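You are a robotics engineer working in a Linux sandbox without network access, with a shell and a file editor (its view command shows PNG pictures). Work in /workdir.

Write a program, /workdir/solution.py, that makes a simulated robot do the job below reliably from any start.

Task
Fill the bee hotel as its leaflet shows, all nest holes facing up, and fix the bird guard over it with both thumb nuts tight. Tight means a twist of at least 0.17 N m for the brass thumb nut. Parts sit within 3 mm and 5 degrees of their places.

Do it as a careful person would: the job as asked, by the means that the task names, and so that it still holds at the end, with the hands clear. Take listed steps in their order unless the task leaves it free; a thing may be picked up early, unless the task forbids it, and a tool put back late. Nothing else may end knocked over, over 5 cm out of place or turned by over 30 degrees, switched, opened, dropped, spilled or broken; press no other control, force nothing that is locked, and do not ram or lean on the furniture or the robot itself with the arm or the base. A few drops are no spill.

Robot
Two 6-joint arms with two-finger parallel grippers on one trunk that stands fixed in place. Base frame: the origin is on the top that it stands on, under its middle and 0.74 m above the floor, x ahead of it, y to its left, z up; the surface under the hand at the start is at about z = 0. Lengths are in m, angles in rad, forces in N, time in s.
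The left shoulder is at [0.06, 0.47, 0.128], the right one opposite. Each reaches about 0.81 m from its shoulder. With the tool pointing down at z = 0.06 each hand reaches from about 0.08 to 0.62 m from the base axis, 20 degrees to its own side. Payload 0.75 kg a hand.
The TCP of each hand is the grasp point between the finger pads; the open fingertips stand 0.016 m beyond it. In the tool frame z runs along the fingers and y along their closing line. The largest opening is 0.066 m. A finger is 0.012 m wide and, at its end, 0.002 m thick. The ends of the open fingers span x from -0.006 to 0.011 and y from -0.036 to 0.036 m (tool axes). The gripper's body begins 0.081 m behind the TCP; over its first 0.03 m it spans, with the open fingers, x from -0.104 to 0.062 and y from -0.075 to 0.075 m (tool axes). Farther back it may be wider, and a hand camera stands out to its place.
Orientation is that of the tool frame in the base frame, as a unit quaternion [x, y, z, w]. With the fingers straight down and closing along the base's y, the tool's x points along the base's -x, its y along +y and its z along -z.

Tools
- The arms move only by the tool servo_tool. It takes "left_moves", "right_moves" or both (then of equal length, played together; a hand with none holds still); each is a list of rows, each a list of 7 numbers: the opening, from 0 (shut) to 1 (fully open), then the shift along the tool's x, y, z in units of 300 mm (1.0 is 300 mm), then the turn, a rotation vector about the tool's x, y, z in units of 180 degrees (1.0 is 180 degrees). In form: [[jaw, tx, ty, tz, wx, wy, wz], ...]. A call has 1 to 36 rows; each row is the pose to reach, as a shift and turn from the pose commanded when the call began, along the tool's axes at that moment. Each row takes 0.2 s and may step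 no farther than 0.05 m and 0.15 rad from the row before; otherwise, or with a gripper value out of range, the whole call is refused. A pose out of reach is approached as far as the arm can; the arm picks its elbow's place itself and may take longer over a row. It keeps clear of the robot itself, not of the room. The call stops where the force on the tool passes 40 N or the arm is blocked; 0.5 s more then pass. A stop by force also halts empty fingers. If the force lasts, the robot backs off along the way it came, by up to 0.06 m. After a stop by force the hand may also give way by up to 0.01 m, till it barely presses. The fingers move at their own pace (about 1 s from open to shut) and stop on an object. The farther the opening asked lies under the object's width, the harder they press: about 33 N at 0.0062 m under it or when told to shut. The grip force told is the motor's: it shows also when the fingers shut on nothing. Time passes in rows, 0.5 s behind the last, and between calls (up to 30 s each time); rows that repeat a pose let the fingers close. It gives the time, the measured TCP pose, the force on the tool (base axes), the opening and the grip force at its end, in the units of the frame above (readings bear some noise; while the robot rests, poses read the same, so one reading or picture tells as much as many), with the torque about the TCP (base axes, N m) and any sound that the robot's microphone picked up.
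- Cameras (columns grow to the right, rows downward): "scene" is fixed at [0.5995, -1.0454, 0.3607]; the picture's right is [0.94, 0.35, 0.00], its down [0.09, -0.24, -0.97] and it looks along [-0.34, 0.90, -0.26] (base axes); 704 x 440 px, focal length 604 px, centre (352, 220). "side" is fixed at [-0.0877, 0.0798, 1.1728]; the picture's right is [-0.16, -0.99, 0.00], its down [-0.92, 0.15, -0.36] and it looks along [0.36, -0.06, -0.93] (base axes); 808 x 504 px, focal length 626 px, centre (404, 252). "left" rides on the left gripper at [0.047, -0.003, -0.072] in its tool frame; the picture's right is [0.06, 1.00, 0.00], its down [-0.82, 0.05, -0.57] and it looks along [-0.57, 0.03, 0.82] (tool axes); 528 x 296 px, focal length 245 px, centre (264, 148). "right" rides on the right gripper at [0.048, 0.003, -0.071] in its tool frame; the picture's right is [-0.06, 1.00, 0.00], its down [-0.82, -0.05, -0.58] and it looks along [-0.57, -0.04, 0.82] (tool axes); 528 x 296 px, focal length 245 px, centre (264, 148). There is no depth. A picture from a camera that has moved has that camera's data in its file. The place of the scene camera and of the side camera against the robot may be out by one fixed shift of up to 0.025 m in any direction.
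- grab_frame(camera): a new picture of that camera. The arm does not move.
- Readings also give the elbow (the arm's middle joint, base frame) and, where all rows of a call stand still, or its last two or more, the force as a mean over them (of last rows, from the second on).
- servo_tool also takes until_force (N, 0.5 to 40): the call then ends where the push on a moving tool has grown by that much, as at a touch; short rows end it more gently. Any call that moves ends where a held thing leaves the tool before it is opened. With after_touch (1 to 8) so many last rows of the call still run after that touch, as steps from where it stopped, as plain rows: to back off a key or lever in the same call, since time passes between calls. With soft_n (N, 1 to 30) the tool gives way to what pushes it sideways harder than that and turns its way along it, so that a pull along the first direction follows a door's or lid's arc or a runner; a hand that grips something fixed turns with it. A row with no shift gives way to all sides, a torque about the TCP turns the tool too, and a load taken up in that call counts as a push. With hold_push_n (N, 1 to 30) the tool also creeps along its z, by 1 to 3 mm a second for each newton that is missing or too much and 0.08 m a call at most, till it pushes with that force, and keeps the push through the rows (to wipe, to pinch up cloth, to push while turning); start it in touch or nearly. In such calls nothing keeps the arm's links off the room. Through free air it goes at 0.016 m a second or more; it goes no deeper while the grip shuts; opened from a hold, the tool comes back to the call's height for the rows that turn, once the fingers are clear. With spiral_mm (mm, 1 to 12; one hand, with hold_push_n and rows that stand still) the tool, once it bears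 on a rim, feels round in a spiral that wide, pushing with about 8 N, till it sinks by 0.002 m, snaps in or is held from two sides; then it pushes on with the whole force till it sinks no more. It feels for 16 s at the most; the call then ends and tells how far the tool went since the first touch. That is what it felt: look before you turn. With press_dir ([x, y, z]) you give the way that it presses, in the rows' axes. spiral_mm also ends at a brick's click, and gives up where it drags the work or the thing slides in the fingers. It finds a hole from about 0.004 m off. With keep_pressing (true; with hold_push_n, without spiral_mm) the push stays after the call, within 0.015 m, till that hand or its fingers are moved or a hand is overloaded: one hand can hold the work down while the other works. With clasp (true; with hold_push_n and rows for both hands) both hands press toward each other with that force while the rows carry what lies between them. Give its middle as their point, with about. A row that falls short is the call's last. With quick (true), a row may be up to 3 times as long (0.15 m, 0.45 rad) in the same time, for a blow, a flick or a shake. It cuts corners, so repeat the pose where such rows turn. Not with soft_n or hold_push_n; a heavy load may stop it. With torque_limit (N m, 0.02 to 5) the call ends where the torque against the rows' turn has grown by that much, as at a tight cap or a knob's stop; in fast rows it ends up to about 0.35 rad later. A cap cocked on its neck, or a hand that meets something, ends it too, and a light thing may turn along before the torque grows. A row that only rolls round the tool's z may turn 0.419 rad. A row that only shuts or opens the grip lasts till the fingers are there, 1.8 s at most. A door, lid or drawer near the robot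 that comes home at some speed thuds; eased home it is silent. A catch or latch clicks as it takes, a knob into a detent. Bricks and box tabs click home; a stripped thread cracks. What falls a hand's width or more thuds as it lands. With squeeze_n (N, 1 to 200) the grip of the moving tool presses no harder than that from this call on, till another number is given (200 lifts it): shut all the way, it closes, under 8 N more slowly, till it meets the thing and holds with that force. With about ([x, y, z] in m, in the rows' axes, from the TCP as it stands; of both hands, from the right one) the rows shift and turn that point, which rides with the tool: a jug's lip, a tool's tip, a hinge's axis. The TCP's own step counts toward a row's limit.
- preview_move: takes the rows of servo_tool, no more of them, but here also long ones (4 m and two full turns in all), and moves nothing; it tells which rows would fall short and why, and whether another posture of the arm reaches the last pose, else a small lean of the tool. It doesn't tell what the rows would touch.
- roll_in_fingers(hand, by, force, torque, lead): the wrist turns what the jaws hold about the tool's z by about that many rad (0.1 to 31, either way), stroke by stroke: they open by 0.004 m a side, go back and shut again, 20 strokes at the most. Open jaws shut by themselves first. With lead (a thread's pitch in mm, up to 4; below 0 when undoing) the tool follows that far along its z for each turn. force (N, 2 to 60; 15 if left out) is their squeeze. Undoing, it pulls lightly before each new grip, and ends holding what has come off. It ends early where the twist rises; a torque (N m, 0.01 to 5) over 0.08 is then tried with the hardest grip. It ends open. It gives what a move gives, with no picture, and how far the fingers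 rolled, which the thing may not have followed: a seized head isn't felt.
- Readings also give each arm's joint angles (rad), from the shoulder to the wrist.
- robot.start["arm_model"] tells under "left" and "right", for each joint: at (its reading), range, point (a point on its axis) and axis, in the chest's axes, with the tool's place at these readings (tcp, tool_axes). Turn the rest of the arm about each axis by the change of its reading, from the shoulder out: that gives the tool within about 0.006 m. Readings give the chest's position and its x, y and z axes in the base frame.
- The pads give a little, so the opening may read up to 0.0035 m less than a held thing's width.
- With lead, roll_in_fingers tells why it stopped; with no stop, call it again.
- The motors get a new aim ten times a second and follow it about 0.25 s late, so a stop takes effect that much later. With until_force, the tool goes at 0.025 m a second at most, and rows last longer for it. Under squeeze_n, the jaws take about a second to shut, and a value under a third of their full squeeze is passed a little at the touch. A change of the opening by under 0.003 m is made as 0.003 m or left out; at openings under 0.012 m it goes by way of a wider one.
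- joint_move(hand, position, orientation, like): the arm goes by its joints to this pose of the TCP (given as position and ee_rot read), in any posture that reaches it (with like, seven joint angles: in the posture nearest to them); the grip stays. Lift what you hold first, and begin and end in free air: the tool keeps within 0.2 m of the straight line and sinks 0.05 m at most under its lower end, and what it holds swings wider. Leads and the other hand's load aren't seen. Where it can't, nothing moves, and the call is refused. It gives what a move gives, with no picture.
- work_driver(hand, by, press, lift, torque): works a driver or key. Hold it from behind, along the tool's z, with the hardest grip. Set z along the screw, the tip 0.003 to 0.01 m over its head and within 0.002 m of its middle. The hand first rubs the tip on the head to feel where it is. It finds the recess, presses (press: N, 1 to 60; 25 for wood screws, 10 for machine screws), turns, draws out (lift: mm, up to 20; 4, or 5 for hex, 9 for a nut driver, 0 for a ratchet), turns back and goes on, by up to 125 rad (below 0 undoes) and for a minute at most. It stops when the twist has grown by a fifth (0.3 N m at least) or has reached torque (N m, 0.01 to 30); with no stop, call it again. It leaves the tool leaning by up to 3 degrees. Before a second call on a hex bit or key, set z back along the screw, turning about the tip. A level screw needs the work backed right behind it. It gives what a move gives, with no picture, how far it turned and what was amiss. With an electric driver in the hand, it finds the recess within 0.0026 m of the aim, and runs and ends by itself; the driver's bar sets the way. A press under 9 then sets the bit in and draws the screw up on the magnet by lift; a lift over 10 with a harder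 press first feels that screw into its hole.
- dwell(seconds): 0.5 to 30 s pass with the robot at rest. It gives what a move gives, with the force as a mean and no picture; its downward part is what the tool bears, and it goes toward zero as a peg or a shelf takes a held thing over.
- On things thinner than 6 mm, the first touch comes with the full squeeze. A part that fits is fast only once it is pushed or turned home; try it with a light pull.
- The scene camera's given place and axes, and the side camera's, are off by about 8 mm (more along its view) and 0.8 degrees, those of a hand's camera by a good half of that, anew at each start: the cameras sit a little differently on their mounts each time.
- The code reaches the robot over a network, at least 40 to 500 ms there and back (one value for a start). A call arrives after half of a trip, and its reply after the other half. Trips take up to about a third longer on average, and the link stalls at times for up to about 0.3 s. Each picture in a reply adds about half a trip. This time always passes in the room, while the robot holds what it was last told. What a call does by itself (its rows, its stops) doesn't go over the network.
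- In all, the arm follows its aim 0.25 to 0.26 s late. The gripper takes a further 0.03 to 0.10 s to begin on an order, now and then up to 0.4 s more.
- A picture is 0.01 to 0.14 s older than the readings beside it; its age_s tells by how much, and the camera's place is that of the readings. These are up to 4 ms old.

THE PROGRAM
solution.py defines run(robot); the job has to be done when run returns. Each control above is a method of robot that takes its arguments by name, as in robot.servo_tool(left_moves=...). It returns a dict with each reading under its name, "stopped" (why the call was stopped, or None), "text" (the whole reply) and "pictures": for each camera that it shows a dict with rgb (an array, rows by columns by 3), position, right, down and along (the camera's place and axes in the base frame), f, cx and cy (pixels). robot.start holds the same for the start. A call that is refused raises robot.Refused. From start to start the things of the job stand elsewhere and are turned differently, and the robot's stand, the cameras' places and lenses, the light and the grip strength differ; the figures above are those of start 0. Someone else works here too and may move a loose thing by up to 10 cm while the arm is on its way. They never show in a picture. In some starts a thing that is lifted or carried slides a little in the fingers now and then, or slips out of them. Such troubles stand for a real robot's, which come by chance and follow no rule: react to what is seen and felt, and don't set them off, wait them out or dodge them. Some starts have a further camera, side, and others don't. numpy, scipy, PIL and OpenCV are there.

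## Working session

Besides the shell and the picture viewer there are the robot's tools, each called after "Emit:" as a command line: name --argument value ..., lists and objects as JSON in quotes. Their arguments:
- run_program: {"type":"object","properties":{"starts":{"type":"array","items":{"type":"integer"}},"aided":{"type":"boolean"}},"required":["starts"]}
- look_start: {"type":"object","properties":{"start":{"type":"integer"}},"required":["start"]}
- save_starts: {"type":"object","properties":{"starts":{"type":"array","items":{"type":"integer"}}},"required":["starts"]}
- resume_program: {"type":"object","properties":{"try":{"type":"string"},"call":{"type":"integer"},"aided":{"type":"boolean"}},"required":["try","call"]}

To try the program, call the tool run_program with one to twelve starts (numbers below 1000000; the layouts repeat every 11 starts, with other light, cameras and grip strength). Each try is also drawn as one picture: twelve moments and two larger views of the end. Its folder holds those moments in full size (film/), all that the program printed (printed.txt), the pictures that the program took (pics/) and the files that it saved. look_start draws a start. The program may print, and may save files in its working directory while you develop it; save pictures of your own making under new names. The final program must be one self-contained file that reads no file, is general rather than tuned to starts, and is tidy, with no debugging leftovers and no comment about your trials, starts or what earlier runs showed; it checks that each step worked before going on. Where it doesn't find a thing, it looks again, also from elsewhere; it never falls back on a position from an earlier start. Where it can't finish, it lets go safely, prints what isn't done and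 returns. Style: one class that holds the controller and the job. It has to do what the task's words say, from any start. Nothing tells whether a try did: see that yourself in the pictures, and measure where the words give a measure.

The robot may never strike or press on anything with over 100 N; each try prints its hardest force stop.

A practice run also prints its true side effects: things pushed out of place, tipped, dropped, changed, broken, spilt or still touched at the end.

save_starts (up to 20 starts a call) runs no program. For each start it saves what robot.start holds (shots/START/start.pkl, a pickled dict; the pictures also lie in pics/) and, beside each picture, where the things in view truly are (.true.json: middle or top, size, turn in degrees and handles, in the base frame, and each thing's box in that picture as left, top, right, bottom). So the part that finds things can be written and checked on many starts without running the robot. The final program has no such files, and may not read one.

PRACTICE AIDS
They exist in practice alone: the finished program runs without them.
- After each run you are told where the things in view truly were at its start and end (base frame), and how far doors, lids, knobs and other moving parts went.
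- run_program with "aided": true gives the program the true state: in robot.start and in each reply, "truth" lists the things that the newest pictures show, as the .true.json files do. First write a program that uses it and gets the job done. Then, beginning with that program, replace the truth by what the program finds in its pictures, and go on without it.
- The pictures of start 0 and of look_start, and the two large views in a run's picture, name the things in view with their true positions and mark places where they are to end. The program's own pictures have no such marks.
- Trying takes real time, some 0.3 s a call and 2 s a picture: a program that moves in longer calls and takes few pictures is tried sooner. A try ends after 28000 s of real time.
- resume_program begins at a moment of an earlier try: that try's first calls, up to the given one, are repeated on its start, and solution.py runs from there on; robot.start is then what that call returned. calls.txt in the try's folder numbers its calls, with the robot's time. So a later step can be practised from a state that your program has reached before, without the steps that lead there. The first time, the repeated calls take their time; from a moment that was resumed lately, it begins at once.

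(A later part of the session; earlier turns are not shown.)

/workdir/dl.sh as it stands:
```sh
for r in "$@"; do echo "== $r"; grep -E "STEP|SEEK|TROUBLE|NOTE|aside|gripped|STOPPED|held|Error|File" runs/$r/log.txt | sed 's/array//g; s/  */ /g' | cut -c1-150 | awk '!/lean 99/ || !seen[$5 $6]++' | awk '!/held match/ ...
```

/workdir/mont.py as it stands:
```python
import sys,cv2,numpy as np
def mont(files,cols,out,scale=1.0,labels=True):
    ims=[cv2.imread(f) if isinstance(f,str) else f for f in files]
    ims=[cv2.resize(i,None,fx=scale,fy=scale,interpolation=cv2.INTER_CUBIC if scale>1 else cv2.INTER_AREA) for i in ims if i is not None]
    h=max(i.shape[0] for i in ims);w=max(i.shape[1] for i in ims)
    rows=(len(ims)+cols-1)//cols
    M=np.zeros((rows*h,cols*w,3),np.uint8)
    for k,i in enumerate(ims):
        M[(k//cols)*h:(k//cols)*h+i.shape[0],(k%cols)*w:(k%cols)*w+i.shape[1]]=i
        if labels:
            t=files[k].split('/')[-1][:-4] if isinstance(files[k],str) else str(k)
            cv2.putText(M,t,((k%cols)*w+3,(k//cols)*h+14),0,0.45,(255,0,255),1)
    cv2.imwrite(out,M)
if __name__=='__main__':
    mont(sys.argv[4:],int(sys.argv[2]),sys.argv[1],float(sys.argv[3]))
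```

```bash
cd /workdir; sed -n 278,482p src/e_job.py
```

```text
    def lose(self, thing):
        """Notes that a thing is not where it was thought to be."""
        thing.lost, thing.tried = True, []
        if thing.host:
            thing.berths.append((thing.host, thing.seat))
        return RuntimeError('the %s is not where it was' % thing.name)

    def around(self, view, thing):
        return seen_from(view, [other for other in self.known(thing)
                                if np.linalg.norm(other.pose[:2, 3] - thing.pose[:2, 3]) < 0.25])

    def sight(self, view, thing, doubt, tries=1, pose=None):
        """Fits a thing in a picture, starting from its known pose with a covariance in the room's axes."""
        pose = thing.pose if pose is None else pose
        fit = fit_pose(view, thing.model, inv(view.camera) @ pose, in_own_axes(pose, doubt), self.around(view, thing), tries)
        fit.pose = view.camera @ fit.pose
        self.say('  sight', thing.name, 'match %.2f n %d' % (fit.match, fit.count), step_of(inv(pose) @ fit.pose) * [1e3, 1e3, 1e3, 57.3, 57.3, 57.3])  #D
        return fit

    def sight_held(self, arm, view):
        """Finds how the held thing sits in the fingers, where it may have slid or swung."""
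        thing, pad = arm.held, frame(arm.held.kind.pad)
        thing.pose = self.tool(arm) @ arm.hold
        lever = adjoint(inv(arm.hold) @ pad)
        others, spin = self.around(view, thing), 2 if thing.kind.facings > 4 else 0.5

        def fit_from(swing, doubt, tries):
            prior = inv(arm.camera) @ pad @ nudge([0, 0, 0, 0, swing, 0]) @ inv(pad) @ arm.hold
            return fit_pose(view, thing.model, prior, lever @ doubt @ lever.T, others, tries)

        wide = spread(3.5, 0.4, 7, 0.6, 7, spin)
        near, far = fit_from(0, spread(1, 0.4, 1, 0.6, 2, spin), 1), fit_from(0, wide, 4)
        if max(near.match, far.match) < 0.4:
            swung = [fit_from(swing, wide, 2) for swing in np.arange(-60, 61, 15) * DEG]
            far = max([far] + [fit for fit in swung if fit.match > 0.6], key=evidence)
        fit = far if evidence(far) > evidence(near) + 4 + 0.02 * near.count else near
        self.say('  held', 'match %.2f/%.2f n %d' % (near.match, far.match, fit.count), step_of(inv(arm.hold) @ arm.camera @ fit.pose) * [1e3, 1e3, 1e3, 57.3, 57.3, 57.3], 'gap', arm.gap * 1000)  #D
        if fit.match > 0.45:
            arm.hold = arm.camera @ fit.pose
        thing.pose = self.tool(arm) @ arm.hold

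    def sight_host(self, view, host):
        """Finds afresh what a part goes into, and first what that sits in."""
        if host.host:
            self.sight_host(view, host.host)
            fit = self.sight(view, host, spread(0.8, 0.8, 0.6, 0.4, 0.4, 1.2))
            if fit.match > 0.5:
                self.put(host, host.host, inv(host.host.pose) @ fit.pose)
            return
        fit = self.sight(view, host, spread(2, 2, 1, 0.3, 0.3, 0.7), pose=levelled(host.pose))
        if fit.count > 60 and fit.match < 0.45:
            raise self.lose(host)
        if fit.count > 60:
            self.shift(host, fit.pose)

    def look_from(self, options):
        """Takes a picture from the cheapest of these lookouts to which there is a way."""
        for _, arm, pose in sorted(options, key=lambda option: option[0])[:12]:
            if route(arm, tool_at(arm, arm.goal), pose, self.obstacles(), FULL_GAP):
                self.travel(arm, pose)
                if arm.jaw < 1:
                    self.set_jaw(arm, FULL_GAP)
                return self.look(arm)
        return None

    def look_round(self, centre):
        """Takes slanting pictures of a place from all sides that the arms can reach."""
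        point = np.r_[centre, 0.1 if np.linalg.norm(centre - self.case.pose[:2, 3]) < 0.12 else 0.03]
        sides = [[option for arm in self.arms for option in lookouts(arm, point, 0.26, None, [facing], 20 * DEG)]
                 for facing in np.arange(0, 360, 45) * DEG]
        sides = [sorted(options, key=lambda option: option[0]) for options in sides if options]
        sides.sort(key=lambda options: (options[0][1].side, joints_for(*options[0][1:])[5]))
        return [view for view in map(self.look_from, sides) if view]

    def review(self, views, centre):
        """Checks the things near a place, and seeks there all that are lost, the most telling fit first."""
        for thing in self.known():
            near = np.linalg.norm(thing.pose[:2, 3] - centre) < 0.16 + thing.kind.radius
            if near and not thing.host and thing.name != 'leaflet':
                fit = refine_in_views(views, thing.model, thing.pose, self.known(thing))
                self.say('  review', thing.name, 'match %.2f n %d' % (fit.match, fit.count), step_of(inv(thing.pose) @ fit.pose) * [1e3, 1e3, 1e3, 57.3, 57.3, 57.3])  #D
                if fit.count > 100 and fit.match < 0.5:
                    self.lose(thing)
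                elif fit.count > 100 and fit.match > 0.6:
                    self.settle(thing, fit.pose)
        for _ in self.things:
            lost = [thing for thing in self.things if thing.lost and not (thing.host and thing.host.lost)]
            fits = [(find_anyhow(views, thing, self.known(), self.fixtures, centre), thing) for thing in lost]
            self.say('SEEK', [(t.name, round(float(f.match), 2), f.count, (carry(f.pose, t.kind.middle) * 1000).round(), round(tilt_of(f.pose) / DEG)) for f, t in fits]) if fits else 0  #D
            fits = [(fit, thing) for fit, thing in fits if fit.match > 0.56 and fit.count > 60]
            if not fits:
                break
            fit, thing = max(fits, key=lambda each: each[0].match)
            self.settle(thing, fit.pose)

    def seek(self, thing):
        """Looks for a thing from all round where it was, and then wherever something unknown shows on the table."""
        start = centre = carry(thing.pose, thing.kind.middle)[:2]
        visited, views, kept = [], [], []
        while len(visited) < 8:
            ring = self.look_round(centre)
            views, kept = views + ring, kept + ring
            visited.append(centre)
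            self.lose(thing)
            if kept:
                self.review(kept, centre)
            if not thing.lost:
                centre = carry(thing.pose, thing.kind.middle)[:2]
                if stands(thing) or np.linalg.norm(centre - visited[-1]) < 0.05 or len(kept) > len(ring):
                    return
                continue
            if len(visited) == 2:
                for arm in self.arms:
                    self.park(arm)
                views += self.tour()
            fresh = ([place for place in places if min(np.linalg.norm(place - each) for each in visited) > 0.04]
                     for places in (unknown_places(views, self.known(), self.fixtures), start + circle(8, 0.16)))
            centre, kept = min(next(filter(None, fresh), [start]), key=lambda place: np.linalg.norm(place - start)), []
        self.peek()  #D
        raise RuntimeError('the %s is nowhere to be seen' % thing.name)

    def confirm(self, plan):
        """Looks at a thing and its neighbours from above before the hand comes down among them."""
        arm, thing = plan.arm, plan.thing
        arm.anchored = False
        spin = joints_for(arm, thing.pose @ plan.grip)[5]
        view = self.look_from(lookouts(arm, carry(thing.pose, UP * thing.kind.level / 2), 0.23, spin))
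        for other in self.known() if view else []:
            near = np.linalg.norm(other.pose[:2, 3] - thing.pose[:2, 3]) < 0.13 + other.kind.radius
            if near and not other.host and stands(other):
                fit = self.sight(view, other, spread(2.5, 2.5, 0.7, 0.3, 0.3, 2))
                shown = fit.count > 0.35 * len(other.model.points) ** 0.8 or other is thing
                if shown and fit.match < 0.42:
                    raise self.lose(other)
                if shown and fit.match > 0.6:
                    self.shift(other, levelled(fit.pose))

    # ------------------------------------------------------------ handling

    def pick(self, plan):
        arm, thing, grip = plan.arm, plan.thing, plan.grip
        point = carry(grip, thing.kind.pad)
        depth = heights(thing.kind, thing.pose).max() - carry(thing.pose, point)[2]
        self.set_jaw(arm, plan.opening)
        thing.tried.append((arm.side, thing.pose @ grip))
        self.travel(arm, backed(thing.pose @ grip, depth + 0.022))
        fit = self.sight(self.look(arm), thing, spread(2.5, 2.5, 0.7, 0.4, 0.4, 2))
        if fit.match < 0.42:
            if thing.host:
                self.lose(thing.host)
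            raise self.lose(thing)
        thing.pose = fit.pose
        self.glide(arm, backed(thing.pose @ grip, 0.012))
        self.approach(arm, thing.pose @ grip, thing.kind.pad[None], 1.1 * MM, 6)
        reply = self.set_jaw(arm, 0, squeeze_n=thing.kind.squeeze)
        self.say('  gripped', arm.gap * 1000, reply[arm.side + '_grasp_force'])  #D
        if abs(arm.gap - plan.width) > 6 * MM:
            self.open_and_rise(arm, plan.opening)
            raise RuntimeError('the grip on the %s failed' % thing.name)
        hold = inv(self.tool(arm)) @ thing.pose
        hold[1, 3] -= carry(hold, point)[1]
        thing.berths = [(thing.host, thing.seat)] if thing.host else []
        arm.held, arm.hold, arm.plan, thing.host = thing, hold, plan, None
        self.rise(arm, 0.025)
        self.sight_held(arm, self.look(arm))

    def open_and_rise(self, arm, gap, rise=0.035):
        arm.held = None
        self.set_jaw(arm, gap)
        self.rise(arm, rise)

    def set_down(self, arm, pose):
        """Puts the held thing on the table."""
        thing = arm.held
        self.travel(arm, lifted(pose, 0.02) @ inv(arm.hold))
        self.sight_held(arm, self.look(arm))
        goal = pose @ inv(arm.hold)
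        if not reachable(arm, goal, 0.998) or room_for(self.obstacles(thing), goal, arm.plan.opening, [4 * MM]) <= 0:
            raise RuntimeError('the %s has swung too far in the fingers' % thing.name)
        self.approach(arm, lifted(goal, 3 * MM), carry(arm.hold, thing.kind.corners), 2.5 * MM, 4)
        self.glide(arm, lifted(goal, -2 * MM), 0.003)
        thing.pose = kept_level(pose, step_of(inv(pose) @ self.tool(arm) @ arm.hold))
        self.open_and_rise(arm, arm.plan.opening)

    def put_aside(self, arm):
        """Puts the held thing on a free place, as near to upright as it can be, and finds it there afresh."""
        thing, plan = arm.held, arm.plan
        plan.grip, yard = inv(arm.hold), make_yard(self.arms, thing.kind, self.obstacles(thing))
        rests = (plan_rest(yard, plan, turns, tool_at(arm, arm.goal)) for turns in range(3))
        rest = next(filter(None, rests), None) or plan_as_it_hangs(yard, plan, self.tool(arm) @ arm.hold)
        if not rest:
            raise RuntimeError('there is no place for the %s' % thing.name)
        self.say('  aside', thing.name, (carry(rest.goal, thing.kind.middle) * 1000).round(), 'tilt', tilt_of(rest.goal) / DEG)  #D
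        self.set_down(arm, rest.goal)
        self.seek(thing)

    def stand_up(self, thing):
        """Brings a fallen thing nearer to standing upright. Tells if there was a way."""
        yard = make_yard(self.arms, thing.kind, self.obstacles(thing))
        plan = next(filter(None, (plan_righting(yard, thing, turns) for turns in range(3))), None)
        self.say('STEP', 'up', thing.name, *((plan.arm.side, 'lean %.0f' % (np.arccos(min(1, -(thing.pose @ plan.grip)[2, 2])) / DEG), 'tilt', tilt_of(thing.pose) / DEG, tilt_of(plan.goal) / DEG, 'cost', plan.cost) if plan else ('left lean 99',)))  #D
        if plan:
            self.pick(plan)
            self.put_aside(plan.arm)
        return bool(plan)
```

```bash
cd /workdir; cat src/c_arm.py
```

```text
# ---------------------------------------------------------------- the arms

LINK_TO_TOOL = np.array([[0.0, 0, 1], [0, 1, 0], [-1, 0, 0]])
REAL_JOINTS = [0, 1, 3, 4, 5, 6]
ROW_UNITS = np.array([0.3, 0.3, 0.3, np.pi, np.pi, np.pi])
FULL_GAP = 0.066


def tool_reading(reply, side):
    return frame(reply[side + '_position'], Rotation.from_quat(reply[side + '_ee_rot']).as_matrix())


def make_arm(side, start):
    """An arm's geometry and state. Its joints are heading, shoulder, elbow, roll, pitch and spin."""
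    model = start['arm_model'][side]
    points = np.array(model['point'])[REAL_JOINTS]
    upper = points[2] - points[1]
    mirror = np.sign(model['axis'][0][2])
    arm = Rec(side=side, mirror=mirror, signs=np.array([mirror, 1, 1, mirror, 1, mirror]),
              shoulder=points[1] + start['chest position'], limits=np.array(model['range'])[REAL_JOINTS],
              upper=np.linalg.norm(upper), fore=np.linalg.norm(points[4] - points[2]),
              hand=np.linalg.norm(np.array(model['tcp']) - points[4]),
              bend=np.arctan2(upper[2], np.hypot(*upper[:2])) + model['at'][1],
              offsets=np.zeros(6), foot=np.eye(4), drag=np.zeros(6), trim=np.zeros(6), anchored=False,
              jaw=1.0, gap=FULL_GAP, held=None, hold=None, plan=None)
    arm.read = np.array(model['at'])[REAL_JOINTS] * arm.signs
    arm.goal = arm.read
    arm.aim = forward(arm, arm.read)
    arm.told_camera = inv(tool_reading(start, side)) @ open_view(start['pictures'][side]).told
    arm.camera = arm.told_camera
    return arm


def links(arm, joints):
    """The elbow, the wrist, the forearm's direction and the tool's pose."""
    heading, shoulder, elbow, roll, pitch, spin = joints
    turn = rot((0, 0, heading))
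    fore = turn @ rot((0, shoulder + elbow - np.pi / 2, 0))
    hand = fore @ rot((roll, 0, 0)) @ rot((0, pitch, 0)) @ rot((spin, 0, 0))
    knee = arm.shoulder + turn @ rot((0, shoulder - arm.bend, 0))[:, 0] * arm.upper
    wrist = knee + fore[:, 0] * arm.fore
    return knee, wrist, fore[:, 0], frame(wrist + hand[:, 0] * arm.hand, hand @ LINK_TO_TOOL)


def forward(arm, joints):
    return links(arm, joints)[3]


def stretch(arm, pose):
    """The wrist's distance from the shoulder as a share of the straight arm."""
    wrist = pose[:3, 3] - pose[:3, 2] * arm.hand
    return np.linalg.norm(wrist - carry(arm.foot, arm.shoulder)) / (arm.upper + arm.fore)


def inverse(arm, pose):
    """The joints, elbow up, that come nearest to a pose of the tool."""
    wrist = pose[:3, 3] - pose[:3, 2] * arm.hand - arm.shoulder
    span = min(np.linalg.norm(wrist), arm.upper + arm.fore - 1e-6)
    slope = np.arctan2(wrist[2], np.hypot(*wrist[:2]))
    excess = (arm.upper ** 2 - arm.fore ** 2) / span
    rise = slope + np.arccos(np.clip((span + excess) / (2 * arm.upper), -1, 1))
    fall = slope - np.arccos(np.clip((span - excess) / (2 * arm.fore), -1, 1))
    heading, shoulder = np.arctan2(wrist[1], wrist[0]), arm.bend - rise
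    hand = (rot((0, 0, heading)) @ rot((0, -fall, 0))).T @ pose[:3, :3] @ LINK_TO_TOOL.T
    return np.array([heading, shoulder, np.pi / 2 - fall - shoulder, np.arctan2(hand[1, 0], -hand[2, 0]),
                     np.arccos(np.clip(hand[0, 0], -1, 1)), np.arctan2(hand[0, 1], hand[0, 2])])


def tool_at(arm, joints):
    """Where the tool truly is at these true joint angles."""
    return arm.foot @ forward(arm, joints)


def joints_for(arm, pose):
    return inverse(arm, inv(arm.foot) @ pose)


def reachable(arm, pose, most=0.985):
    if stretch(arm, pose) > most:
        return False
    joints = joints_for(arm, pose)
    read = joints - arm.offsets
    return (read > arm.limits[:, 0] + 0.05).all() and (read < arm.limits[:, 1] - 0.05).all() and joints[4] > 0.3


def lag(arm, joints, drag):
    """How far the command must lead the joints, by their weight and by friction on the side given by drag."""
    knee, wrist, along, tool = links(arm, joints)
    across = np.array([-np.sin(joints[0]), np.cos(joints[0]), 0])
    masses = [((arm.shoulder + knee) / 2, 7.8), (knee + 0.2 * along, 7.8), (wrist + 0.07 * tool[:3, 2], 8.8)]
    moment = np.cross(masses[2][0] - wrist, -UP * masses[2][1])
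    load = sum(across @ np.cross(point - arm.shoulder, -UP * weight) for point, weight in masses)
    sag = [0, -2.7 * load, -6, -25 * moment @ along, -30 * moment @ rot(along * joints[3]) @ across, 0]
    return (np.array(sag) + drag * [3.5, 4 + 2.2 * abs(load), 8, 3, 6, 6.5]) * 1e-3


def pointing_down(position, facing, lean=0.0):
    """A pose of the tool whose camera looks toward the bearing facing, the fingers leaning that way by lean."""
    return frame(position, rot((0, 0, facing)) @ rot((0, -lean, 0)) @ np.diag([-1.0, 1, -1]))


def polar(arm, inward, radius, height, spin=0.0, lean=0.0):
    """A pose of the tool by its bearing from the shoulder, counted toward the other arm."""
    heading = inward * arm.mirror
    position = np.r_[arm.shoulder[:2] + radius * np.array([np.cos(heading), np.sin(heading)]), height]
    return pointing_down(position, heading, lean) @ flat(0, 0, spin * arm.mirror)


def joint_line(arm, start, end, pace=1.0):
    """Joints from start to end in steps that each fit one row."""
    poses = [forward(arm, start + (end - start) * share) for share in np.linspace(0, 1, 7)]
    steps = np.array([step_of(inv(a) @ b) for a, b in zip(poses, poses[1:])])
    need = max(np.linalg.norm(steps[:, :3], axis=1).max() / 0.04, np.linalg.norm(steps[:, 3:], axis=1).max() / 0.125)
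    count = int(6 * need / pace) + 1
    return [start + (end - start) * (i + 1) / count for i in range(count)]


def eased(start, path, rest=0):
    """The path with its last step drawn out, so that the arm doesn't run on."""
    before = path[-2] if len(path) > 1 else start
    return path[:-1] + [before + (path[-1] - before) * share for share in [0.6, 0.9] + [1.0] * (1 + rest)]


# ---------------------------------------------------------------- clearances

def solids(things):
    """The faces of all convex pieces of these things, in the room's axes."""
    planes = [np.zeros((0, 10, 4))]
    for thing in things:
        normals = thing.model.planes[..., :3] @ thing.pose[:3, :3].T
        planes.append(np.dstack([normals, thing.model.planes[..., 3] + normals @ thing.pose[:3, 3]]))
    return np.concatenate(planes)


def clearance(planes, balls):
    """The least room between the solids and some balls (centre and radius)."""
    middle = balls[:, :3].mean(0)
    extent = (np.linalg.norm(balls[:, :3] - middle, axis=1) + balls[:, 3]).max()
    planes = planes[(planes[..., :3] @ middle - planes[..., 3]).max(1) < extent + 0.03]
    if not len(planes):
        return 0.03
    return min(0.03, ((planes[..., :3] @ balls[:, :3].T - planes[..., 3:]).max(1) - balls[:, 3]).min())


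def box_balls(low, high, radius):
    ticks = [np.linspace(a + 0.7 * radius, b - 0.7 * radius, int((b - a) / (1.3 * radius)) + 1) for a, b in zip(low, high)]
    centres = np.stack(np.meshgrid(*ticks), -1).reshape(-1, 3)
    return np.c_[centres, np.full(len(centres), radius)]


def finger_balls():
    """One shut finger, in mm."""
    balls = [box_balls((-9, 2, -81), (26, 45, -38), 10)]
    for back in (0.6, 3, 6, 10, 14, 18, 23, 28, 34, 40, 47):
        for x in np.linspace(-1.3 - 0.355 * back, 8.6 + 0.2 * back, int(3 + back / 10)):
            balls.append([(x, y, 16 - back, 0.6) for y in (0.6 + 0.096 * back, 1.3 + 0.43 * back)])
    return np.concatenate(balls)


FINGER = finger_balls() * MM
PALM = np.concatenate([box_balls((-30, -75, -108), (30, 75, -81), 14), box_balls((28, -14, -95), (62, 14, -66), 10),
                       box_balls((-104, -25, -150), (-25, 25, -95), 16), box_balls((-38, -38, -230), (38, 38, -105), 24)]) * MM


def hand_balls(gap):
    finger = FINGER + [0, gap / 2, 0, 0]
    return np.concatenate([finger, finger * [1, -1, 1, 1], PALM])


def arm_balls(arm, joints, balls):
    """Balls given in the tool's axes together with those of the forearm's lower end, in the room's axes."""
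    _, wrist, along, tool = links(arm, joints)
    return moved(arm.foot, np.r_[moved(tool, balls), [np.r_[wrist - back * along, 0.03] for back in (0.05, 0.1, 0.15)]])


def moved(pose, balls):
    return np.c_[carry(pose, balls[:, :3]), balls[:, 3]]


def lifted(pose, height):
    return frame(UP * height) @ pose


def within_reach(arm, pose, pivot, most=0.985):
    """The pose, leaning outward about a point of the tool no more than it takes to reach it; None if that won't do."""
    point = carry(pose, pivot)
    axis = np.cross(point - arm.shoulder, UP)
    for angle in np.arange(0, 45, 1.5) * DEG:
        leaning = frame(point, rot(axis / np.linalg.norm(axis) * angle)) @ frame(-point) @ pose
        if reachable(arm, leaning, most):
            return leaning
    return None


def column(arm, pose, rise, pivot):
    """Joint angles from a pose of the tool straight up by rise; None if they are out of reach."""
    poses = [within_reach(arm, lifted(pose, z), pivot) for z in np.linspace(0, rise, int(rise / 0.022) + 2)[1:]]
    return None if any(each is None for each in poses) else [joints_for(arm, each) for each in poses]


def route(arm, start, end, planes, gap, load=None):
    """A path in joint angles between two poses of the tool, up, across and down, that touches nothing.
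    Where the straight way across is barred, it swerves away from the mast."""
    hand = hand_balls(gap)
    whole = hand if load is None else np.r_[hand, load]
    pivot = np.zeros(3) if load is None else load[:, :3].mean(0) * 1.5

    def clear(path, balls, margin):
        return all(clearance(planes, arm_balls(arm, joints, balls)) > margin for joints in path)

    def legs(stops, pace):
        return [joints for a, b in zip(stops, stops[1:]) for joints in joint_line(arm, a, b, pace)]

    for swerve, margin in ((0, 0.012), (0.4, 0.006)):
        for height in (0.165, 0.135, 0.112, 0.2, 0.24)[:2 if swerve else None]:
            rises = [max(height - moved(pose, whole)[:, 2].min(), 1e-4) for pose in (start, end)]
            up, down = column(arm, start, rises[0], pivot), column(arm, end, rises[1], pivot)
            if up is None or down is None:
                continue
            aside = [top - np.eye(6)[0] * arm.mirror * swerve for top in (up[-1], down[-1]) if swerve]
            stops = [up[-1]] + aside + [down[-1]]
            if clear(down + up, hand, 0.001) and clear(legs(stops, 0.5), whole, margin):
                return up + legs(stops, 1.0) + down[-2::-1] + [joints_for(arm, end)]
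    return None


# ---------------------------------------------------------------- choosing a grip

OPEN_BY, LET_GO_BY = 0.012, 0.006
LEANS = np.array([0, 10, 20, 28, 35, 42, 50, -10, -20]) * DEG
NUT_PAD, TIP, PUSH_GAP = np.array([0, 0, 10]) * MM, np.array([3.6, 0, 16]) * MM, 0.014


def strain(arm, pose, rise):
    """How awkward it is to work at a pose of the tool and up to rise above it."""
    top = lifted(pose, rise)
    if not reachable(arm, top) or not reachable(arm, pose):
        return np.inf
    joints = joints_for(arm, pose)
    excess = np.array([(stretch(arm, top) - 0.88) / 0.1, (joints[2] - 2.5) / 0.2, (abs(joints[5]) - 2.2) / 0.8])
    return np.sum(np.maximum(excess, 0) ** 2)


def room_for(planes, pose, gap, rises):
    hand = hand_balls(gap)
    return min(clearance(planes, moved(lifted(pose, rise), hand)) for rise in rises)


def wariness(arm, thing, grip):
    """What speaks against a grip for being like those that have been tried in vain."""
    return sum(2 * np.exp(-(np.linalg.norm(turn_of(inv(pose) @ thing.pose @ grip)) / 0.5) ** 2)
               for side, pose in thing.tried if side == arm.side)


def grips_on(arm, thing):
    """The grips that an arm can reach, each with the tool's pose in the thing's axes."""
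    found = []
    for point in thing.kind.holds:
        for facing in np.arange(thing.kind.facings) * 2 * np.pi / thing.kind.facings:
            for lean in LEANS:
                grip = pointing_down(point, facing, lean) @ frame(-thing.kind.pad)
                cost = 0.5 * strain(arm, thing.pose @ grip, 0.03) + (lean / (28 * DEG)) ** 2
                if cost < np.inf:
                    cost += (point[2] - thing.kind.holds[0, 2]) / 0.01 + wariness(arm, thing, grip)
                    found.append(Rec(pose=grip, cost=cost, room=None))
    return found


def plan_move(arm, thing, goals, rise, planes):
    """The best way for an arm to take a thing and set it down at one of the goals, coming from rise above."""
    options = []
    for grip in grips_on(arm, thing):
        spin = joints_for(arm, thing.pose @ grip.pose)[5]
        for goal in goals:
            cost = grip.cost + strain(arm, goal @ grip.pose, rise)
            if cost < np.inf:
                options.append((cost + 0.1 * abs(joints_for(arm, goal @ grip.pose)[5] - spin), grip, goal))
    best, width = None, thing.kind.width
    for cost, grip, goal in sorted(options, key=lambda option: option[0]):
        if best and cost > best.cost:
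            break
        if grip.room is None:
            grip.room = room_for(planes, thing.pose @ grip.pose, width + OPEN_BY, (0.0005, 0.012, 0.03))
        room = room_for(planes, lifted(goal @ grip.pose, thing.kind.drop), width + LET_GO_BY, (0.001, 0.015, 0.03)) if grip.room > 0 else 0
        cost += sum(max(1 - each / 0.008, 0) for each in (grip.room, room))
        if room > 0 and (not best or cost < best.cost) and route(
                arm, thing.pose @ grip.pose, lifted(goal @ grip.pose, rise), planes, width, moved(inv(grip.pose), thing.kind.balls)):
            best = Rec(arm=arm, thing=thing, grip=grip.pose, width=width, opening=width + OPEN_BY, goal=goal, cost=cost)
    return best


def turned_ways(pose, folds):
    return [pose @ flat(0, 0, 2 * np.pi * i / folds) for i in range(folds)]


def cheapest(plans):
    return min((plan for plan in plans if plan), key=lambda plan: plan.cost, default=None)


def free_spots(arms, radius, planes):
    """Places on the table with room for a thing and for a hand, those that both arms reach easily first."""
    ring = np.array([(x, y, z, 0.02) for z in (0.0215, 0.06) for share in (0, 0.5, 1)
                     for x, y in circle(16, share * (radius + 0.012))])
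    spots, raised = [], planes[planes[:, 0, 3] != 0]
    for x in np.arange(0.1, 0.62, 0.025):
        for y in np.arange(-0.5, 0.51, 0.025):
            room = clearance(raised, ring + [x, y, 0, 0])
            if room > 0 and abs(y) + radius < 0.56:
                away = [np.hypot(x - arm.shoulder[0], y - arm.shoulder[1]) for arm in arms]
                spots.append((max(max(away), 0.5) - 2 * room, x, y))
    apart = []
    for _, x, y in sorted(spots):
        if all(np.hypot(x - a, y - b) > 0.06 for a, b in apart):
            apart.append((x, y))
    return apart


def plan_stage(arms, thing, goals, rise, planes):
    """A move to a free place on the table from which the thing goes on to one of the goals more easily."""
    kind, plans = thing.kind, []
    for x, y in free_spots(arms, kind.radius, planes)[:12]:
        for yaw in np.linspace(0, 2 * np.pi / kind.folds, max(1, 8 // kind.folds) if kind.facings < 24 else 1, endpoint=False):
            staged = make_thing(thing.name, flat(x, y, yaw))
            onward = cheapest(plan_move(arm, staged, goals, rise, planes) for arm in arms)
            ways = turned_ways(staged.pose, 12 if kind.facings == 24 else kind.folds)
            plan = onward and cheapest(plan_move(arm, thing, ways, 0.03, planes) for arm in arms)
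            if plan:
                plan.cost = 0.5 * plan.cost + onward.cost
                plans.append(plan)
        if len(plans) > 3:
            break
    return cheapest(plans)


def closing_lines(thing):
    """The nearly level lines, in a thing's axes, along which the fingers can close on it, each with its width there."""
    kind, up = thing.kind, thing.pose[2, :3]
    if kind.facings == 24 and abs(up[2]) < 0.98:
        lines = [(unit(np.cross(up, UP)), kind.width)]
    else:
        lines = [(np.r_[y, x, 0], kind.width) for x, y in circle(min(kind.facings, 12), 1)[:min(kind.facings, 12) // 2]]
    if kind.turns[1] == 2:
        lines.append((UP, kind.height))
    return [(line * sign, width) for line, width in lines for sign in (1, -1) if abs(line @ up) < 0.62]


def backed(pose, distance):
    """A pose of the tool drawn back as steeply as it can be, square to the fingers' closing line."""
    return frame(unit(UP - pose[:3, 1] * pose[2, 1]) * distance) @ pose


def grips_on_fallen(arm, thing, step=5):
    """The grips that an arm can reach on a thing that lies any way up, some with the fingers' very tips."""
    kind, up, found = thing.kind, thing.pose[2, :3], []
    for line, width in closing_lines(thing):
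        down = unit(line * (line @ up) - up)
        for spot, lean, short in product(kind.spots, np.arange(-50, 51, step) * DEG, (0, 3 * MM, 5 * MM)):
            axes = np.c_[np.cross(line, down), line, down] @ rot((0, lean, 0))
            grip = frame(spot, axes) @ frame(-UP * short - (2.5 * MM, 0, 9 * MM))
            cost = strain(arm, thing.pose @ grip, 0.03) + (lean / (50 * DEG)) ** 2 + 8 * (line @ up) ** 2
            if cost < np.inf:
                cost += np.linalg.norm(spot - kind.middle) / 0.015 + short / (4 * MM) + wariness(arm, thing, grip)
                found.append(Rec(arm=arm, thing=thing, grip=grip, width=width, cost=cost, room=None,
                                 opening=min(width + 1.5 * OPEN_BY, FULL_GAP)))
    return found


def rests_from(kind, grip, turns):
    """The poses at the origin in which a grip can stand a thing on the table, so that so many quarter turns are left."""
    line = grip[:3, 1].round() if kind.facings < 24 else unit(grip[:3, 1] * (1 - UP))
    first = np.eye(3)[0] if line[2] else UP
    ups = [up for each in (first, np.cross(line, first)) for up in (each, -each)
           if up @ grip[:3, 2] < -0.6 and kind.turns[np.argmax(np.r_[up, -up])] == turns]
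    poses = [frame(axes=np.array([np.cross(line, up), line, up])) @ frame(-kind.middle) for up in ups]
    return [lifted(pose, -heights(kind, pose).min()) for pose in poses]


def room_about(plan, pose, planes):
    """The room for the open hand on its way to a thing at this pose; none if it would touch the thing itself."""
    hand, own = hand_balls(plan.opening), solids([Rec(model=plan.thing.model, pose=pose)])
    room = np.inf
    for distance in (0, 0.012, 0.03, 0.06, 0.1):
        balls = moved(backed(pose @ plan.grip, distance), hand)
        room = min(room, clearance(planes, balls))
        if room <= 0 or clearance(own, balls) < MM:
            return 0.0
    return room


def make_yard(arms, kind, planes):
    """Where a thing can be stood up: the arms, what is in the way, free spots, and the rests known to lead on."""
    least = max(kind.radius, kind.height / 2)
    spots = [spot for radius in (least + 0.08, least + 0.04, least, 0.02) for spot in free_spots(arms, radius, planes)[:4]]
    return Rec(arms=arms, planes=planes, spots=list(dict.fromkeys(spots))[:8], onward={})


def leads_on(yard, thing, pose, turns):
    """Whether the next quarter turn can be made from a rest."""
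    axes = pose[:3, 2:3] if thing.kind.facings == 24 else pose[:3, 1:3]
    key = tuple(np.r_[carry(pose, thing.kind.middle) * 50, axes.ravel() * 5].round())
    if turns and key not in yard.onward:
        yard.onward[key] = bool(plan_righting(yard, make_thing(thing.name, pose), turns - 1, 1, 6))
    return not turns or yard.onward[key]


def plan_rest(yard, plan, turns, start):
    """Where to stand a gripped thing with so many quarter turns left, so that the next of them can be made."""
    arm, kind = plan.arm, plan.thing.kind
    goals = [flat(x, y, yaw) @ rest for rest in rests_from(kind, plan.grip, turns) for x, y in yard.spots
             for yaw in np.arange(0, 360, 30) * DEG]
    costs = [strain(arm, goal @ plan.grip, 0.03) + 0.1 * (i // 12) for i, goal in enumerate(goals)]
    for i in np.argsort(costs)[:min(np.isfinite(costs).sum(), 20)]:
        room = room_about(plan, goals[i], yard.planes)
        if room and leads_on(yard, plan.thing, goals[i], turns) and route(
                arm, start, lifted(goals[i], 0.02) @ plan.grip, yard.planes, plan.width, moved(inv(plan.grip), kind.balls)):
            return Rec(goal=goals[i], cost=costs[i] + max(1 - room / 0.004, 0))
    return None


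def plan_righting(yard, thing, turns, wanted=4, most=25):
    """A grip and a place that leave a fallen thing so many quarter turns from upright; None if there are none."""
    plans = [plan for arm in yard.arms for plan in grips_on_fallen(arm, thing)]
    found, table = [], yard.planes[yard.planes[:, 0, 3] == 0]
    for plan in sorted(plans, key=lambda plan: plan.cost):
        if any(room_about(plan, rest, table) for rest in rests_from(thing.kind, plan.grip, turns)):
            room = room_about(plan, thing.pose, yard.planes)
            rest = room and plan_rest(yard, plan, turns, thing.pose @ plan.grip)
            if rest:
                plan.goal, plan.cost = rest.goal, plan.cost + rest.cost + 2 * max(1 - room / 0.003, 0)
                found.append(plan)
            most -= bool(room)
            if len(found) == wanted or not most:
                break
    return cheapest(found)


def plan_as_it_hangs(yard, plan, pose):
    """Where to let a thing down, unturned, until it or the hand nearly touches the table."""
    kind, hand = plan.thing.kind, hand_balls(plan.opening)
    for x, y in yard.spots:
        goal = frame((x, y, 0) - carry(pose, kind.middle)) @ pose
        goal = lifted(goal, -min(heights(kind, goal).min(), (moved(goal @ plan.grip, hand) @ (0, 0, 1, -1)).min() - MM))
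        tool = goal @ plan.grip
        if strain(plan.arm, tool, 0.03) < np.inf and room_for(yard.planes, tool, plan.opening, [0]) > 0:
            return Rec(goal=goal)
    return None


def can_grip(arms, thing, planes):
    return any(room_about(plan, thing.pose, planes) > MM for arm in arms for plan in grips_on_fallen(arm, thing, 25))


def pushes(arm, thing, heading, planes):
    """Poses from which the fingers can push a thing along a heading, each with their opening and their room."""
    way = flat(0, 0, heading)
    corners = carry(inv(way) @ thing.pose, thing.kind.corners)
    low, high = corners.min(0), corners.max(0)
    tip = carry(way, (low[0] - PUSH_GAP, (low[1] + high[1]) / 2, np.clip(0.35 * high[2], 5.5 * MM, 0.015)))
    wide, planes = min(0.4 * (high[1] - low[1]), 0.025), np.r_[planes, solids([thing])]
    hands = [(0, wide), (180, wide), (0, MM), (180, MM), (90, MM), (-90, MM)]
    for slant, lean, (turn, gap) in product((0, 20, -20, 35, -35), (22, 10, 0, 35), hands):
        pose = frame(tip, rot(way[:3, 0] * slant * DEG)) @ pointing_down((0, 0, 0), heading, lean * DEG)
        pose = pose @ flat(0, 0, turn * DEG) @ frame(-TIP)
        if strain(arm, pose, 0.03) < np.inf and room_for(planes, pose, gap, (0, 0.03, 0.06)) > MM:
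            yield pose, gap


def plan_push(arms, thing, planes):
    """The shortest push along one of a thing's own axes that leaves room to grip it; None if there is none."""
    axes = [axis for axis in thing.pose[:3, :3].T if abs(axis[2]) < 0.3]
    headings = [np.arctan2(axis[1], axis[0]) + turn for axis in axes for turn in (0, np.pi)]
    if len(axes) == 2 and thing.kind.facings == 24 and abs(thing.pose[2, 2]) > 0.95:
        headings = np.arange(0, 360, 30) * DEG
    elif thing.kind.facings == 24:
        headings = np.arctan2(thing.pose[1, 2], thing.pose[0, 2]) + np.arange(4) * np.pi / 2
    body = moved(lifted(thing.pose, 2 * MM), thing.kind.balls)
    for length, heading in product(np.arange(0.03, 0.16, 0.02), headings):
        shift = length * np.array([np.cos(heading), np.sin(heading), 0])
        way = [frame(shift * share) for share in np.linspace(0.1, 1, 6)]
        pushed = make_thing(thing.name, way[-1] @ thing.pose)
        if min(clearance(planes, moved(step, body)) for step in way) < -2 * MM or not can_grip(arms, pushed, planes):
            continue
        for arm in arms:
            for pose, gap in pushes(arm, thing, heading, planes):
                if all(reachable(arm, step @ pose) and room_for(planes, step @ pose, gap, [0]) > MM for step in way):
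                    return Rec(arm=arm, pose=pose, gap=gap, shift=shift)
    return None


def plan_clearing(arms, thing, other, planes):
    """A move that takes another thing away from one that it hems in; None if that is no help or can't be done."""
    if not can_grip(arms, thing, planes):
        return None
    around = np.r_[planes, solids([thing])]
    for x, y in free_spots(arms, other.kind.radius, around)[:6]:
        goals = [flat(x, y, yaw) for yaw in np.arange(0, 360, 45) * DEG]
        plan = cheapest(plan_move(arm, other, goals, 0.03, around) for arm in arms)
        if plan and can_grip(arms, thing, np.r_[planes, solids([make_thing(other.name, plan.goal)])]):
            return plan
    return None


def turning_pose(arm, nut):
    """The pose, as upright as the arm's reach allows, in which the fingers turn a nut; None if it is too far."""
    point = carry(nut.pose, UP * 10.5 * MM)
    pose = pointing_down(point + UP * 0.025, np.arctan2(*(point - arm.shoulder)[1::-1])) @ frame(-NUT_PAD)
    pose = within_reach(arm, pose, NUT_PAD, 0.98)
    return None if pose is None else lifted(pose, -0.025)


def lookouts(arm, point, distance, spin=0.0, facings=np.arange(0, 360, 20) * DEG, slant=0.0):
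    """Poses from which the hand's camera sees a point past the fingers, with their costs, the easiest first."""
    found = []
    for facing in facings:
        for lean in np.array([0, 12, 24, 36, 48, -12, -24]) * DEG:
            pose = pointing_down(point, facing, lean) @ frame((0.26 * distance - 0.047, 0, 0.072 - 0.97 * distance))
            pose = lifted(pose, max(0.16 - pose[2, 3], 0))
            cost = strain(arm, pose, 0.01)
            if cost < np.inf:
                cost += ((lean - slant) / (20 * DEG)) ** 2
                found.append((cost + (0 if spin is None else 0.5 * abs(joints_for(arm, pose)[5] - spin)), arm, pose))
    return sorted(found, key=lambda each: each[0])
```

```bash
cd /workdir; sh dl.sh 020_start1 020_start3; cat dev.py
```

```text
== 020_start1
83 151 gripped 13.00 20.00
88 160 STEP drop short divider left lean 0
112 207 SEEK [('short divider', 0.84, 991, ([ 308., -144., 7.]), 89)]
112 207 STEP up short divider left lean 99
112 207 STEP push short divider right lean 0 [ -4.78 -29.62 0. ]
138 266 SEEK [('short divider', 0.79, 1007, ([ 303., -176., 8.]), 89)]
138 266 STEP up short divider right lean 1 tilt 89.31 90.00 cost 3.77
147 289 gripped 59.00 20.00
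149 291 aside short divider [ 100. -225. 7.] tilt 90.00
178 356 SEEK [('short divider', 0.8, 1157, ([ 100., -226., 7.]), 89)]
178 356 STEP up short divider right lean 40 tilt 89.41 90.00 cost 3.86
185 376 gripped 59.00 19.60
187 377 aside short divider [600. -25. 62.] tilt 90.00
206 424 SEEK [('short divider', 0.78, 709, ([599., -26., 62.]), 90)]
206 424 STEP up short divider left lean 50 tilt 90.35 0.00 cost 3.48
215 447 gripped 13.20 20.00
217 449 aside short divider [ 100. -225. 30.] tilt 0.00
246 510 SEEK [('short divider', 0.83, 1259, ([ 99., -225., 30.]), 0)]
246 510 NOTE stands
259 536 gripped 14.30 20.10
264 544 STEP drop loft left lean 0
283 578 SEEK [('loft', 0.91, 1796, ([302., 341., 27.]), 90), ('long divider', 0.42, 1854, ([290., 341., 49.]), 94)]
283 578 SEEK [('long divider', 0.98, 847, ([195., 370., 7.]), 90)]
283 578 STEP up loft left lean 40 tilt 90.00 0.00 cost 2.70
291 611 gripped 14.70 19.80
293 613 held match 0.41/0.46 n 414 [11.22 18. 1.63 13.31 -8.82 1.48] gap 14.70
293 613 aside loft [150. -25. 41.] tilt 0.00
296 622 held match 0.47/0.58 n 382 [ 14.88 24.27 6.7 19.65 -12.22 0.6 ] gap 14.50
328 693 SEEK [('loft', 0.9, 1998, ([144., -38., 41.]), 0)]
328 693 STEP up long divider left lean 40 tilt 89.90 90.00 cost 3.52
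337 721 gripped 59.20 19.60
339 722 aside long divider [375. 0. 94.] tilt 90.00
372 801 SEEK [('long divider', 0.77, 1878, ([376., -2., 94.]), 90)]
372 801 STEP up long divider right lean 40 tilt 89.97 0.00 cost 1.66
379 822 gripped 13.50 19.90
381 824 aside long divider [ 175. -125. 30.] tilt 0.00
383 833 STOPPED stopped in row 20 (right hand): the force on the tool passed its limit at 40 N (the readings are from after the stop); the commanded p
383 833 TROUBLE the right arm was stopped: stopped in row 20 (right hand): the force on the tool passed its limit at 40 N (the readings are from after
384 833 aside long divider [ 175. -125. 30.] tilt 0.00
385 837 STOPPED stopped in row 16 (right hand): the force on the tool passed its limit at 47 N (the readings are from after the stop); the commanded p
385 837 TROUBLE the right arm was stopped: stopped in row 16 (right hand): the force on the tool passed its limit at 47 N (the readings are from after
386 837 aside long divider [ 175. -125. 30.] tilt 0.00
387 841 STOPPED stopped in row 16 (right hand): the force on the tool passed its limit at 50 N (the readings are from after the stop); the commanded p
387 841 TROUBLE the right arm was stopped: stopped in row 16 (right hand): the force on the tool passed its limit at 50 N (the readings are from after
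388 841 aside long divider [ 175. -125. 30.] tilt 0.00
389 846 STOPPED stopped in row 16 (right hand): the force on the tool passed its limit at 50 N (the readings are from after the stop); the commanded p
389 846 TROUBLE the right arm was stopped: stopped in row 16 (right hand): the force on the tool passed its limit at 50 N (the readings are from after
390 846 aside long divider [ 175. -125. 30.] tilt 0.00
391 849 STOPPED stopped in row 15 (right hand): the force on the tool passed its limit at 40 N (the readings are from after the stop); the commanded p
391 849 TROUBLE the right arm was stopped: stopped in row 15 (right hand): the force on the tool passed its limit at 40 N (the readings are from after
392 849 aside long divider [ 175. -125. 30.] tilt 0.00
393 853 STOPPED stopped in row 16 (right hand): the force on the tool passed its limit at 48 N (the readings are from after the stop); the commanded p
393 853 TROUBLE the right arm was stopped: stopped in row 16 (right hand): the force on the tool passed its limit at 48 N (the readings are from after
394 853 aside long divider [ 175. -125. 30.] tilt 0.00
395 857 STOPPED stopped in row 16 (right hand): the force on the tool passed its limit at 46 N (the readings are from after the stop); the commanded p
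395 857 TROUBLE the right arm was stopped: stopped in row 16 (right hand): the force on the tool passed its limit at 46 N (the readings are from after
396 857 aside long divider [ 175. -125. 30.] tilt 0.00
397 861 STOPPED stopped in row 16 (right hand): the force on the tool passed its limit at 45 N (the readings are from after the stop); the commanded p
397 861 TROUBLE the right arm was stopped: stopped in row 16 (right hand): the force on the tool passed its limit at 45 N (the readings are from after
398 861 aside long divider [ 175. -125. 30.] tilt 0.00
399 865 STOPPED stopped in row 16 (right hand): the force on the tool passed its limit at 50 N (the readings are from after the stop); the commanded p
399 865 TROUBLE the right arm was stopped: stopped in row 16 (right hand): the force on the tool passed its limit at 50 N (the readings are from after
400 865 aside long divider [ 175. -125. 30.] tilt 0.00
401 870 STOPPED stopped in row 16 (right hand): the force on the tool passed its limit at 50 N (the readings are from after the stop); the commanded p
401 870 TROUBLE the right arm was stopped: stopped in row 16 (right hand): the force on the tool passed its limit at 50 N (the readings are from after
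402 870 aside long divider [ 175. -125. 30.] tilt 0.00
403 874 STOPPED stopped in row 16 (right hand): the force on the tool passed its limit at 45 N (the readings are from after the stop); the commanded p
403 874 TROUBLE the right arm was stopped: stopped in row 16 (right hand): the force on the tool passed its limit at 45 N (the readings are from after
404 874 aside long divider [ 175. -125. 30.] tilt 0.00
405 878 STOPPED stopped in row 16 (right hand): the force on the tool passed its limit at 45 N (the readings are from after the stop); the commanded p
405 878 TROUBLE the right arm was stopped: stopped in row 16 (right hand): the force on the tool passed its limit at 45 N (the readings are from after
406 878 TROUBLE gave up the right arm was stopped: stopped in row 16 (right hand): the force on the tool passed its limit at 45 N (the readings are fr
406 878 NOTE stands
== 020_start3
83 150 gripped 23.40 27.20
88 159 STEP drop nut left lean 0
111 210 SEEK [('nut', 0.78, 381, ([ 156., -135., 6.]), 179)]
111 210 STEP up nut left lean 40 tilt 179.35 90.00 cost 2.51
113 222 TROUBLE no clear way for the left arm
114 222 STEP up nut right lean 40 tilt 179.35 90.00 cost 2.58
115 227 TROUBLE no clear way for the right arm
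116 227 STEP up nut right lean 40 tilt 179.35 90.00 cost 2.72
125 250 gripped 23.80 26.80
127 251 aside nut [ 125. -100. 13.] tilt 90.00
161 323 SEEK [('nut', 0.86, 268, ([120., -86., 11.]), 91)]
161 323 STEP up nut left lean 45 tilt 90.68 0.00 cost 2.47
169 346 gripped 23.80 27.40
171 348 aside nut [ 125. -100. 7.] tilt 0.00
203 420 SEEK [('nut', 0.84, 315, ([ 125., -104., 6.]), 1)]
203 420 NOTE stands
215 442 gripped 45.50 27.00
220 451 STEP drop bamboo bundle left lean 0
240 491 SEEK [('bamboo bundle', 0.85, 629, ([443., -4., 23.]), 89), ('nut', 0.94, 233, ([540., -79., 6.]), 1)]
240 491 SEEK [('bamboo bundle', 0.84, 644, ([443., -4., 23.]), 89)]
264 556 SEEK [('bamboo bundle', 0.83, 1515, ([442., -4., 23.]), 90)]
264 556 STEP up bamboo bundle left lean 99
264 556 NOTE NOT STANDING
import pickle,time,gzip,numpy as np
np.set_printoptions(linewidth=200,suppress=True,precision=2)
class Spy:
    """wraps the robot; logs calls (without pictures) and counts them"""
    def __init__(s,robot,n=0):
        s._r=robot; s.start=robot.start; s.Refused=robot.Refused; s.n=n; s.log=[]; s.last=robot.start
    def __getattr__(s,name):
        f=getattr(s._r,name)
        def g(**kw):
            r=f(**kw); s.n+=1
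            s.log.append((s.n,name,kw,{k:v for k,v in r.items() if k!='pictures'}))
            if 't' in r: s.last=r
            return r
        return g
def slim(v):
    return dict(rgb=v.rgb.astype(np.uint8),f=v.f,centre=v.centre,told=v.told,side=v.side,read=v.read,gap=v.gap)
def fat(d):
    import hotel as H
    T=d['told']; v=H.open_view(dict(rgb=d['rgb'],f=d['f'],cx=d['centre'][0]+.5,cy=d['centre'][1]+.5,position=T[:3,3],right=T[:3,0],down=T[:3,1],along=T[:3,2]))
    v.side,v.read,v.gap=d['side'],d['read'],d['gap']; return v
def devclass():
    import hotel as H, cv2, os
    class Dev(H.BeeHotel):
        first=0
        def __init__(s,robot):
            s.f=open('log.txt','w'); s.nv=0; os.makedirs('vw',exist_ok=True); s.t0=time.time()
            super().__init__(Spy(robot))
        def say(s,*a,quiet=False):
            w=[('%.2f'%x if isinstance(x,float) else str(x)) for x in a]
            print('%d %.0f'%(s.robot.n,s.robot.last['t']),('~' if quiet else '')+' '.join(w),file=s.f,flush=True)
        def keep(s,v):
            a=s.arms[v.side=='right']
            pickle.dump(dict(slim(v),camera=v.camera,mount=a.camera,things=[(t.name,t.pose,t.seat) for t in s.things],held=a.held and [t is a.held for t in s.things].index(True),hold=a.hold),open('vw/%04d.pkl'%s.robot.n,'wb'))
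        def peek(s,cam='scene'):
            s.robot.grab_frame(camera=cam)
        def save(s,tag):
            A=[{k:v for k,v in vars(a).items() if k not in('held','plan')} for a in s.arms]
            pickle.dump(dict(n=s.robot.n,arms=A,held=[a.held and [t is a.held for t in s.things].index(True) for a in s.arms],things=[dict({k:v for k,v in vars(t).items() if k not in('kind','model','berths')},host=t.host and [u is t.host for u in s.things].index(True)+1) for t in s.things]),open('state_%s.pkl'%tag,'wb'))
            s.say('CHECKPOINT',tag,'call',s.robot.n)
        def dump(s): pickle.dump(dict(log=s.robot.log,start={k:v for k,v in s.robot.start.items() if k!='pictures'}),open('calls.pkl','wb'))
    def resumed(robot,path):
        S=pickle.load(open(path,'rb')); s=Dev.__new__(Dev); s.f=open('log.txt','w'); os.makedirs('vw',exist_ok=True); s.robot=Spy(robot,S['n'])
        s.arms=[H.Rec(**a) for a in S['arms']]; s.fixtures=H.Rec(model=H.fixtures_shape(s.arms),pose=np.eye(4)); s.things=[]
        for d in S['things']:
            t=H.make_thing(d['name'],d['pose']); vars(t).update(d); s.things.append(t)
        s.case=s.things[0]; s.survey=lambda:None
        for t in s.things: t.host=t.host and s.things[t.host-1]
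        for a,i in zip(s.arms,S['held']): a.held=s.things[i] if i else None
        return s
    return Dev,resumed
```

```bash
cd /workdir; ls runs/020_start1 | head -30; ls runs/020_start1/pics | tail -20; sed -n '/^379 /,/^386 /p' runs/020_start1/log.txt | cut -c1-400; cat cl.py; cat sv.py
```

```text
calls.pkl
calls.txt
film
film.png
log.txt
pics
printed.txt
solution.py
state_0.pkl
state_d265.pkl
state_d89.pkl
vw
438_scene.json
438_scene.png
440_scene.json
440_scene.png
442_scene.json
442_scene.png
444_scene.json
444_scene.png
446_scene.json
446_scene.png
448_scene.json
448_scene.png
450_scene.json
450_scene.png
452_scene.json
452_scene.png
454_scene.json
454_scene.png
455_scene.json
455_scene.png
379 822   gripped 13.50 19.90
381 824 ~  look [-0.35  0.01 -0.9  -0.52 -1.94  0.64]
381 824   held match 0.80/0.81 n 157 [-0.36  0.55 -1.52  0.37  0.15 -0.43] gap 13.50
381 824   aside long divider [ 175. -125.   30.] tilt 0.00
383 833 STOPPED stopped in row 20 (right hand): the force on the tool passed its limit at 40 N (the readings are from after the stop); the commanded pose is now the measured one
383 833 TROUBLE the right arm was stopped: stopped in row 20 (right hand): the force on the tool passed its limit at 40 N (the readings are from after the stop); the commanded pose is now the measured one
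384 833   aside long divider [ 175. -125.   30.] tilt 0.00
385 837 STOPPED stopped in row 16 (right hand): the force on the tool passed its limit at 47 N (the readings are from after the stop); the commanded pose is now the measured one
385 837 TROUBLE the right arm was stopped: stopped in row 16 (right hand): the force on the tool passed its limit at 47 N (the readings are from after the stop); the commanded pose is now the measured one
386 837   aside long divider [ 175. -125.   30.] tilt 0.00
"""call readings: python cl.py RUN a b"""
import sys,pickle,numpy as np
np.set_printoptions(linewidth=200,suppress=True,precision=1)
d=pickle.load(open(f'runs/{sys.argv[1]}/calls.pkl','rb')); a,b=int(sys.argv[2]),int(sys.argv[3]); side='left'
for n,name,kw,r in d['log']:
    if a<=n<=b and name!='grab_frame':
        side='left' if ('left_moves' in kw or kw.get('hand')=='left') else 'right'
        rows=kw.get(side+'_moves',[[0]*7]); l=np.array(rows[-1])
        print(n,'%.0f'%r['t'],side[0],len(rows),'d',(l[1:4]*300),(l[4:]*180),'pos',np.array(r[side+'_position'])*1e3,'spin %.2f gap %.1f g %.0f'%(r[side+'_joint angles'][6],r[side+'_finger_gap']*1e3,r[side+'_grasp_force']),'F',np.array(r[side+'_wrist_force']),'Tz',r[side+'_ft_torque'][2],(r['stopped'] or '')[:60],*[l for l in r['text'].split('\n') if 'sound' in l or 'heard' in l])
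"""show saved views: python sv.py RUN n n n [-s scale] [-r raw] [-b x0,y0,x1,y1]"""
import sys,pickle,cv2,numpy as np,glob
import hotel as H
from dev import fat
from mont import mont
def loadv(run,n):
    d=pickle.load(open(f'runs/{run}/vw/{int(n):04d}.pkl','rb')); v=fat(d); v.camera=d['camera']; v.mount=d['mount']; H.mask_fingers(v,v.mount)
    T=[H.make_thing(a,b) for a,b,c in d['things']]
    if d['held']: T[d['held']].pose=v.camera@H.inv(v.mount)@d['hold']
    v.things=T; v.held=T[d['held']] if d['held'] else None
    return v
def draw(v,s=2,raw=False,box=None,things=None):
    im=cv2.resize(v.rgb[:,:,::-1].astype(np.uint8),None,fx=s,fy=s,interpolation=cv2.INTER_CUBIC)
    T=v.things if things is None else things
    if not raw:
      for t in T:
        e=H.seen_edges(v,t.model,H.inv(v.camera)@t.pose,H.seen_from(v,[u for u in T if u is not t]),spacing=3,apart=0)
        for u in (e.pixels+0.5)*s-0.5: cv2.circle(im,tuple(np.round(u*16).astype(int).tolist()),11,(255,0,255) if t is not getattr(v,'held',None) else (255,128,0),-1,cv2.LINE_AA,4)
    if box is not None: im=im[max(0,int(box[1]*s)):int(box[3]*s),max(0,int(box[0]*s)):int(box[2]*s)]
    return im
if __name__=='__main__':
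    import argparse
    p=argparse.ArgumentParser(); p.add_argument('run'); p.add_argument('n',nargs='+'); p.add_argument('-s',type=float,default=1.5); p.add_argument('-r',action='store_true'); p.add_argument('-b'); p.add_argument('-c',type=int,default=2); p.add_argument('-o',default='v/a.png')
    a=p.parse_args(); box=a.b and [float(x) for x in a.b.split(',')]
    ims=[]
    for n in a.n:
        im=draw(loadv(a.run,n),a.s,a.r,box).copy(); cv2.putText(im,n,(3,14),0,.5,(0,0,255),1); ims.append(im)
    mont(ims,min(a.c,len(ims)),a.o,labels=False)
```

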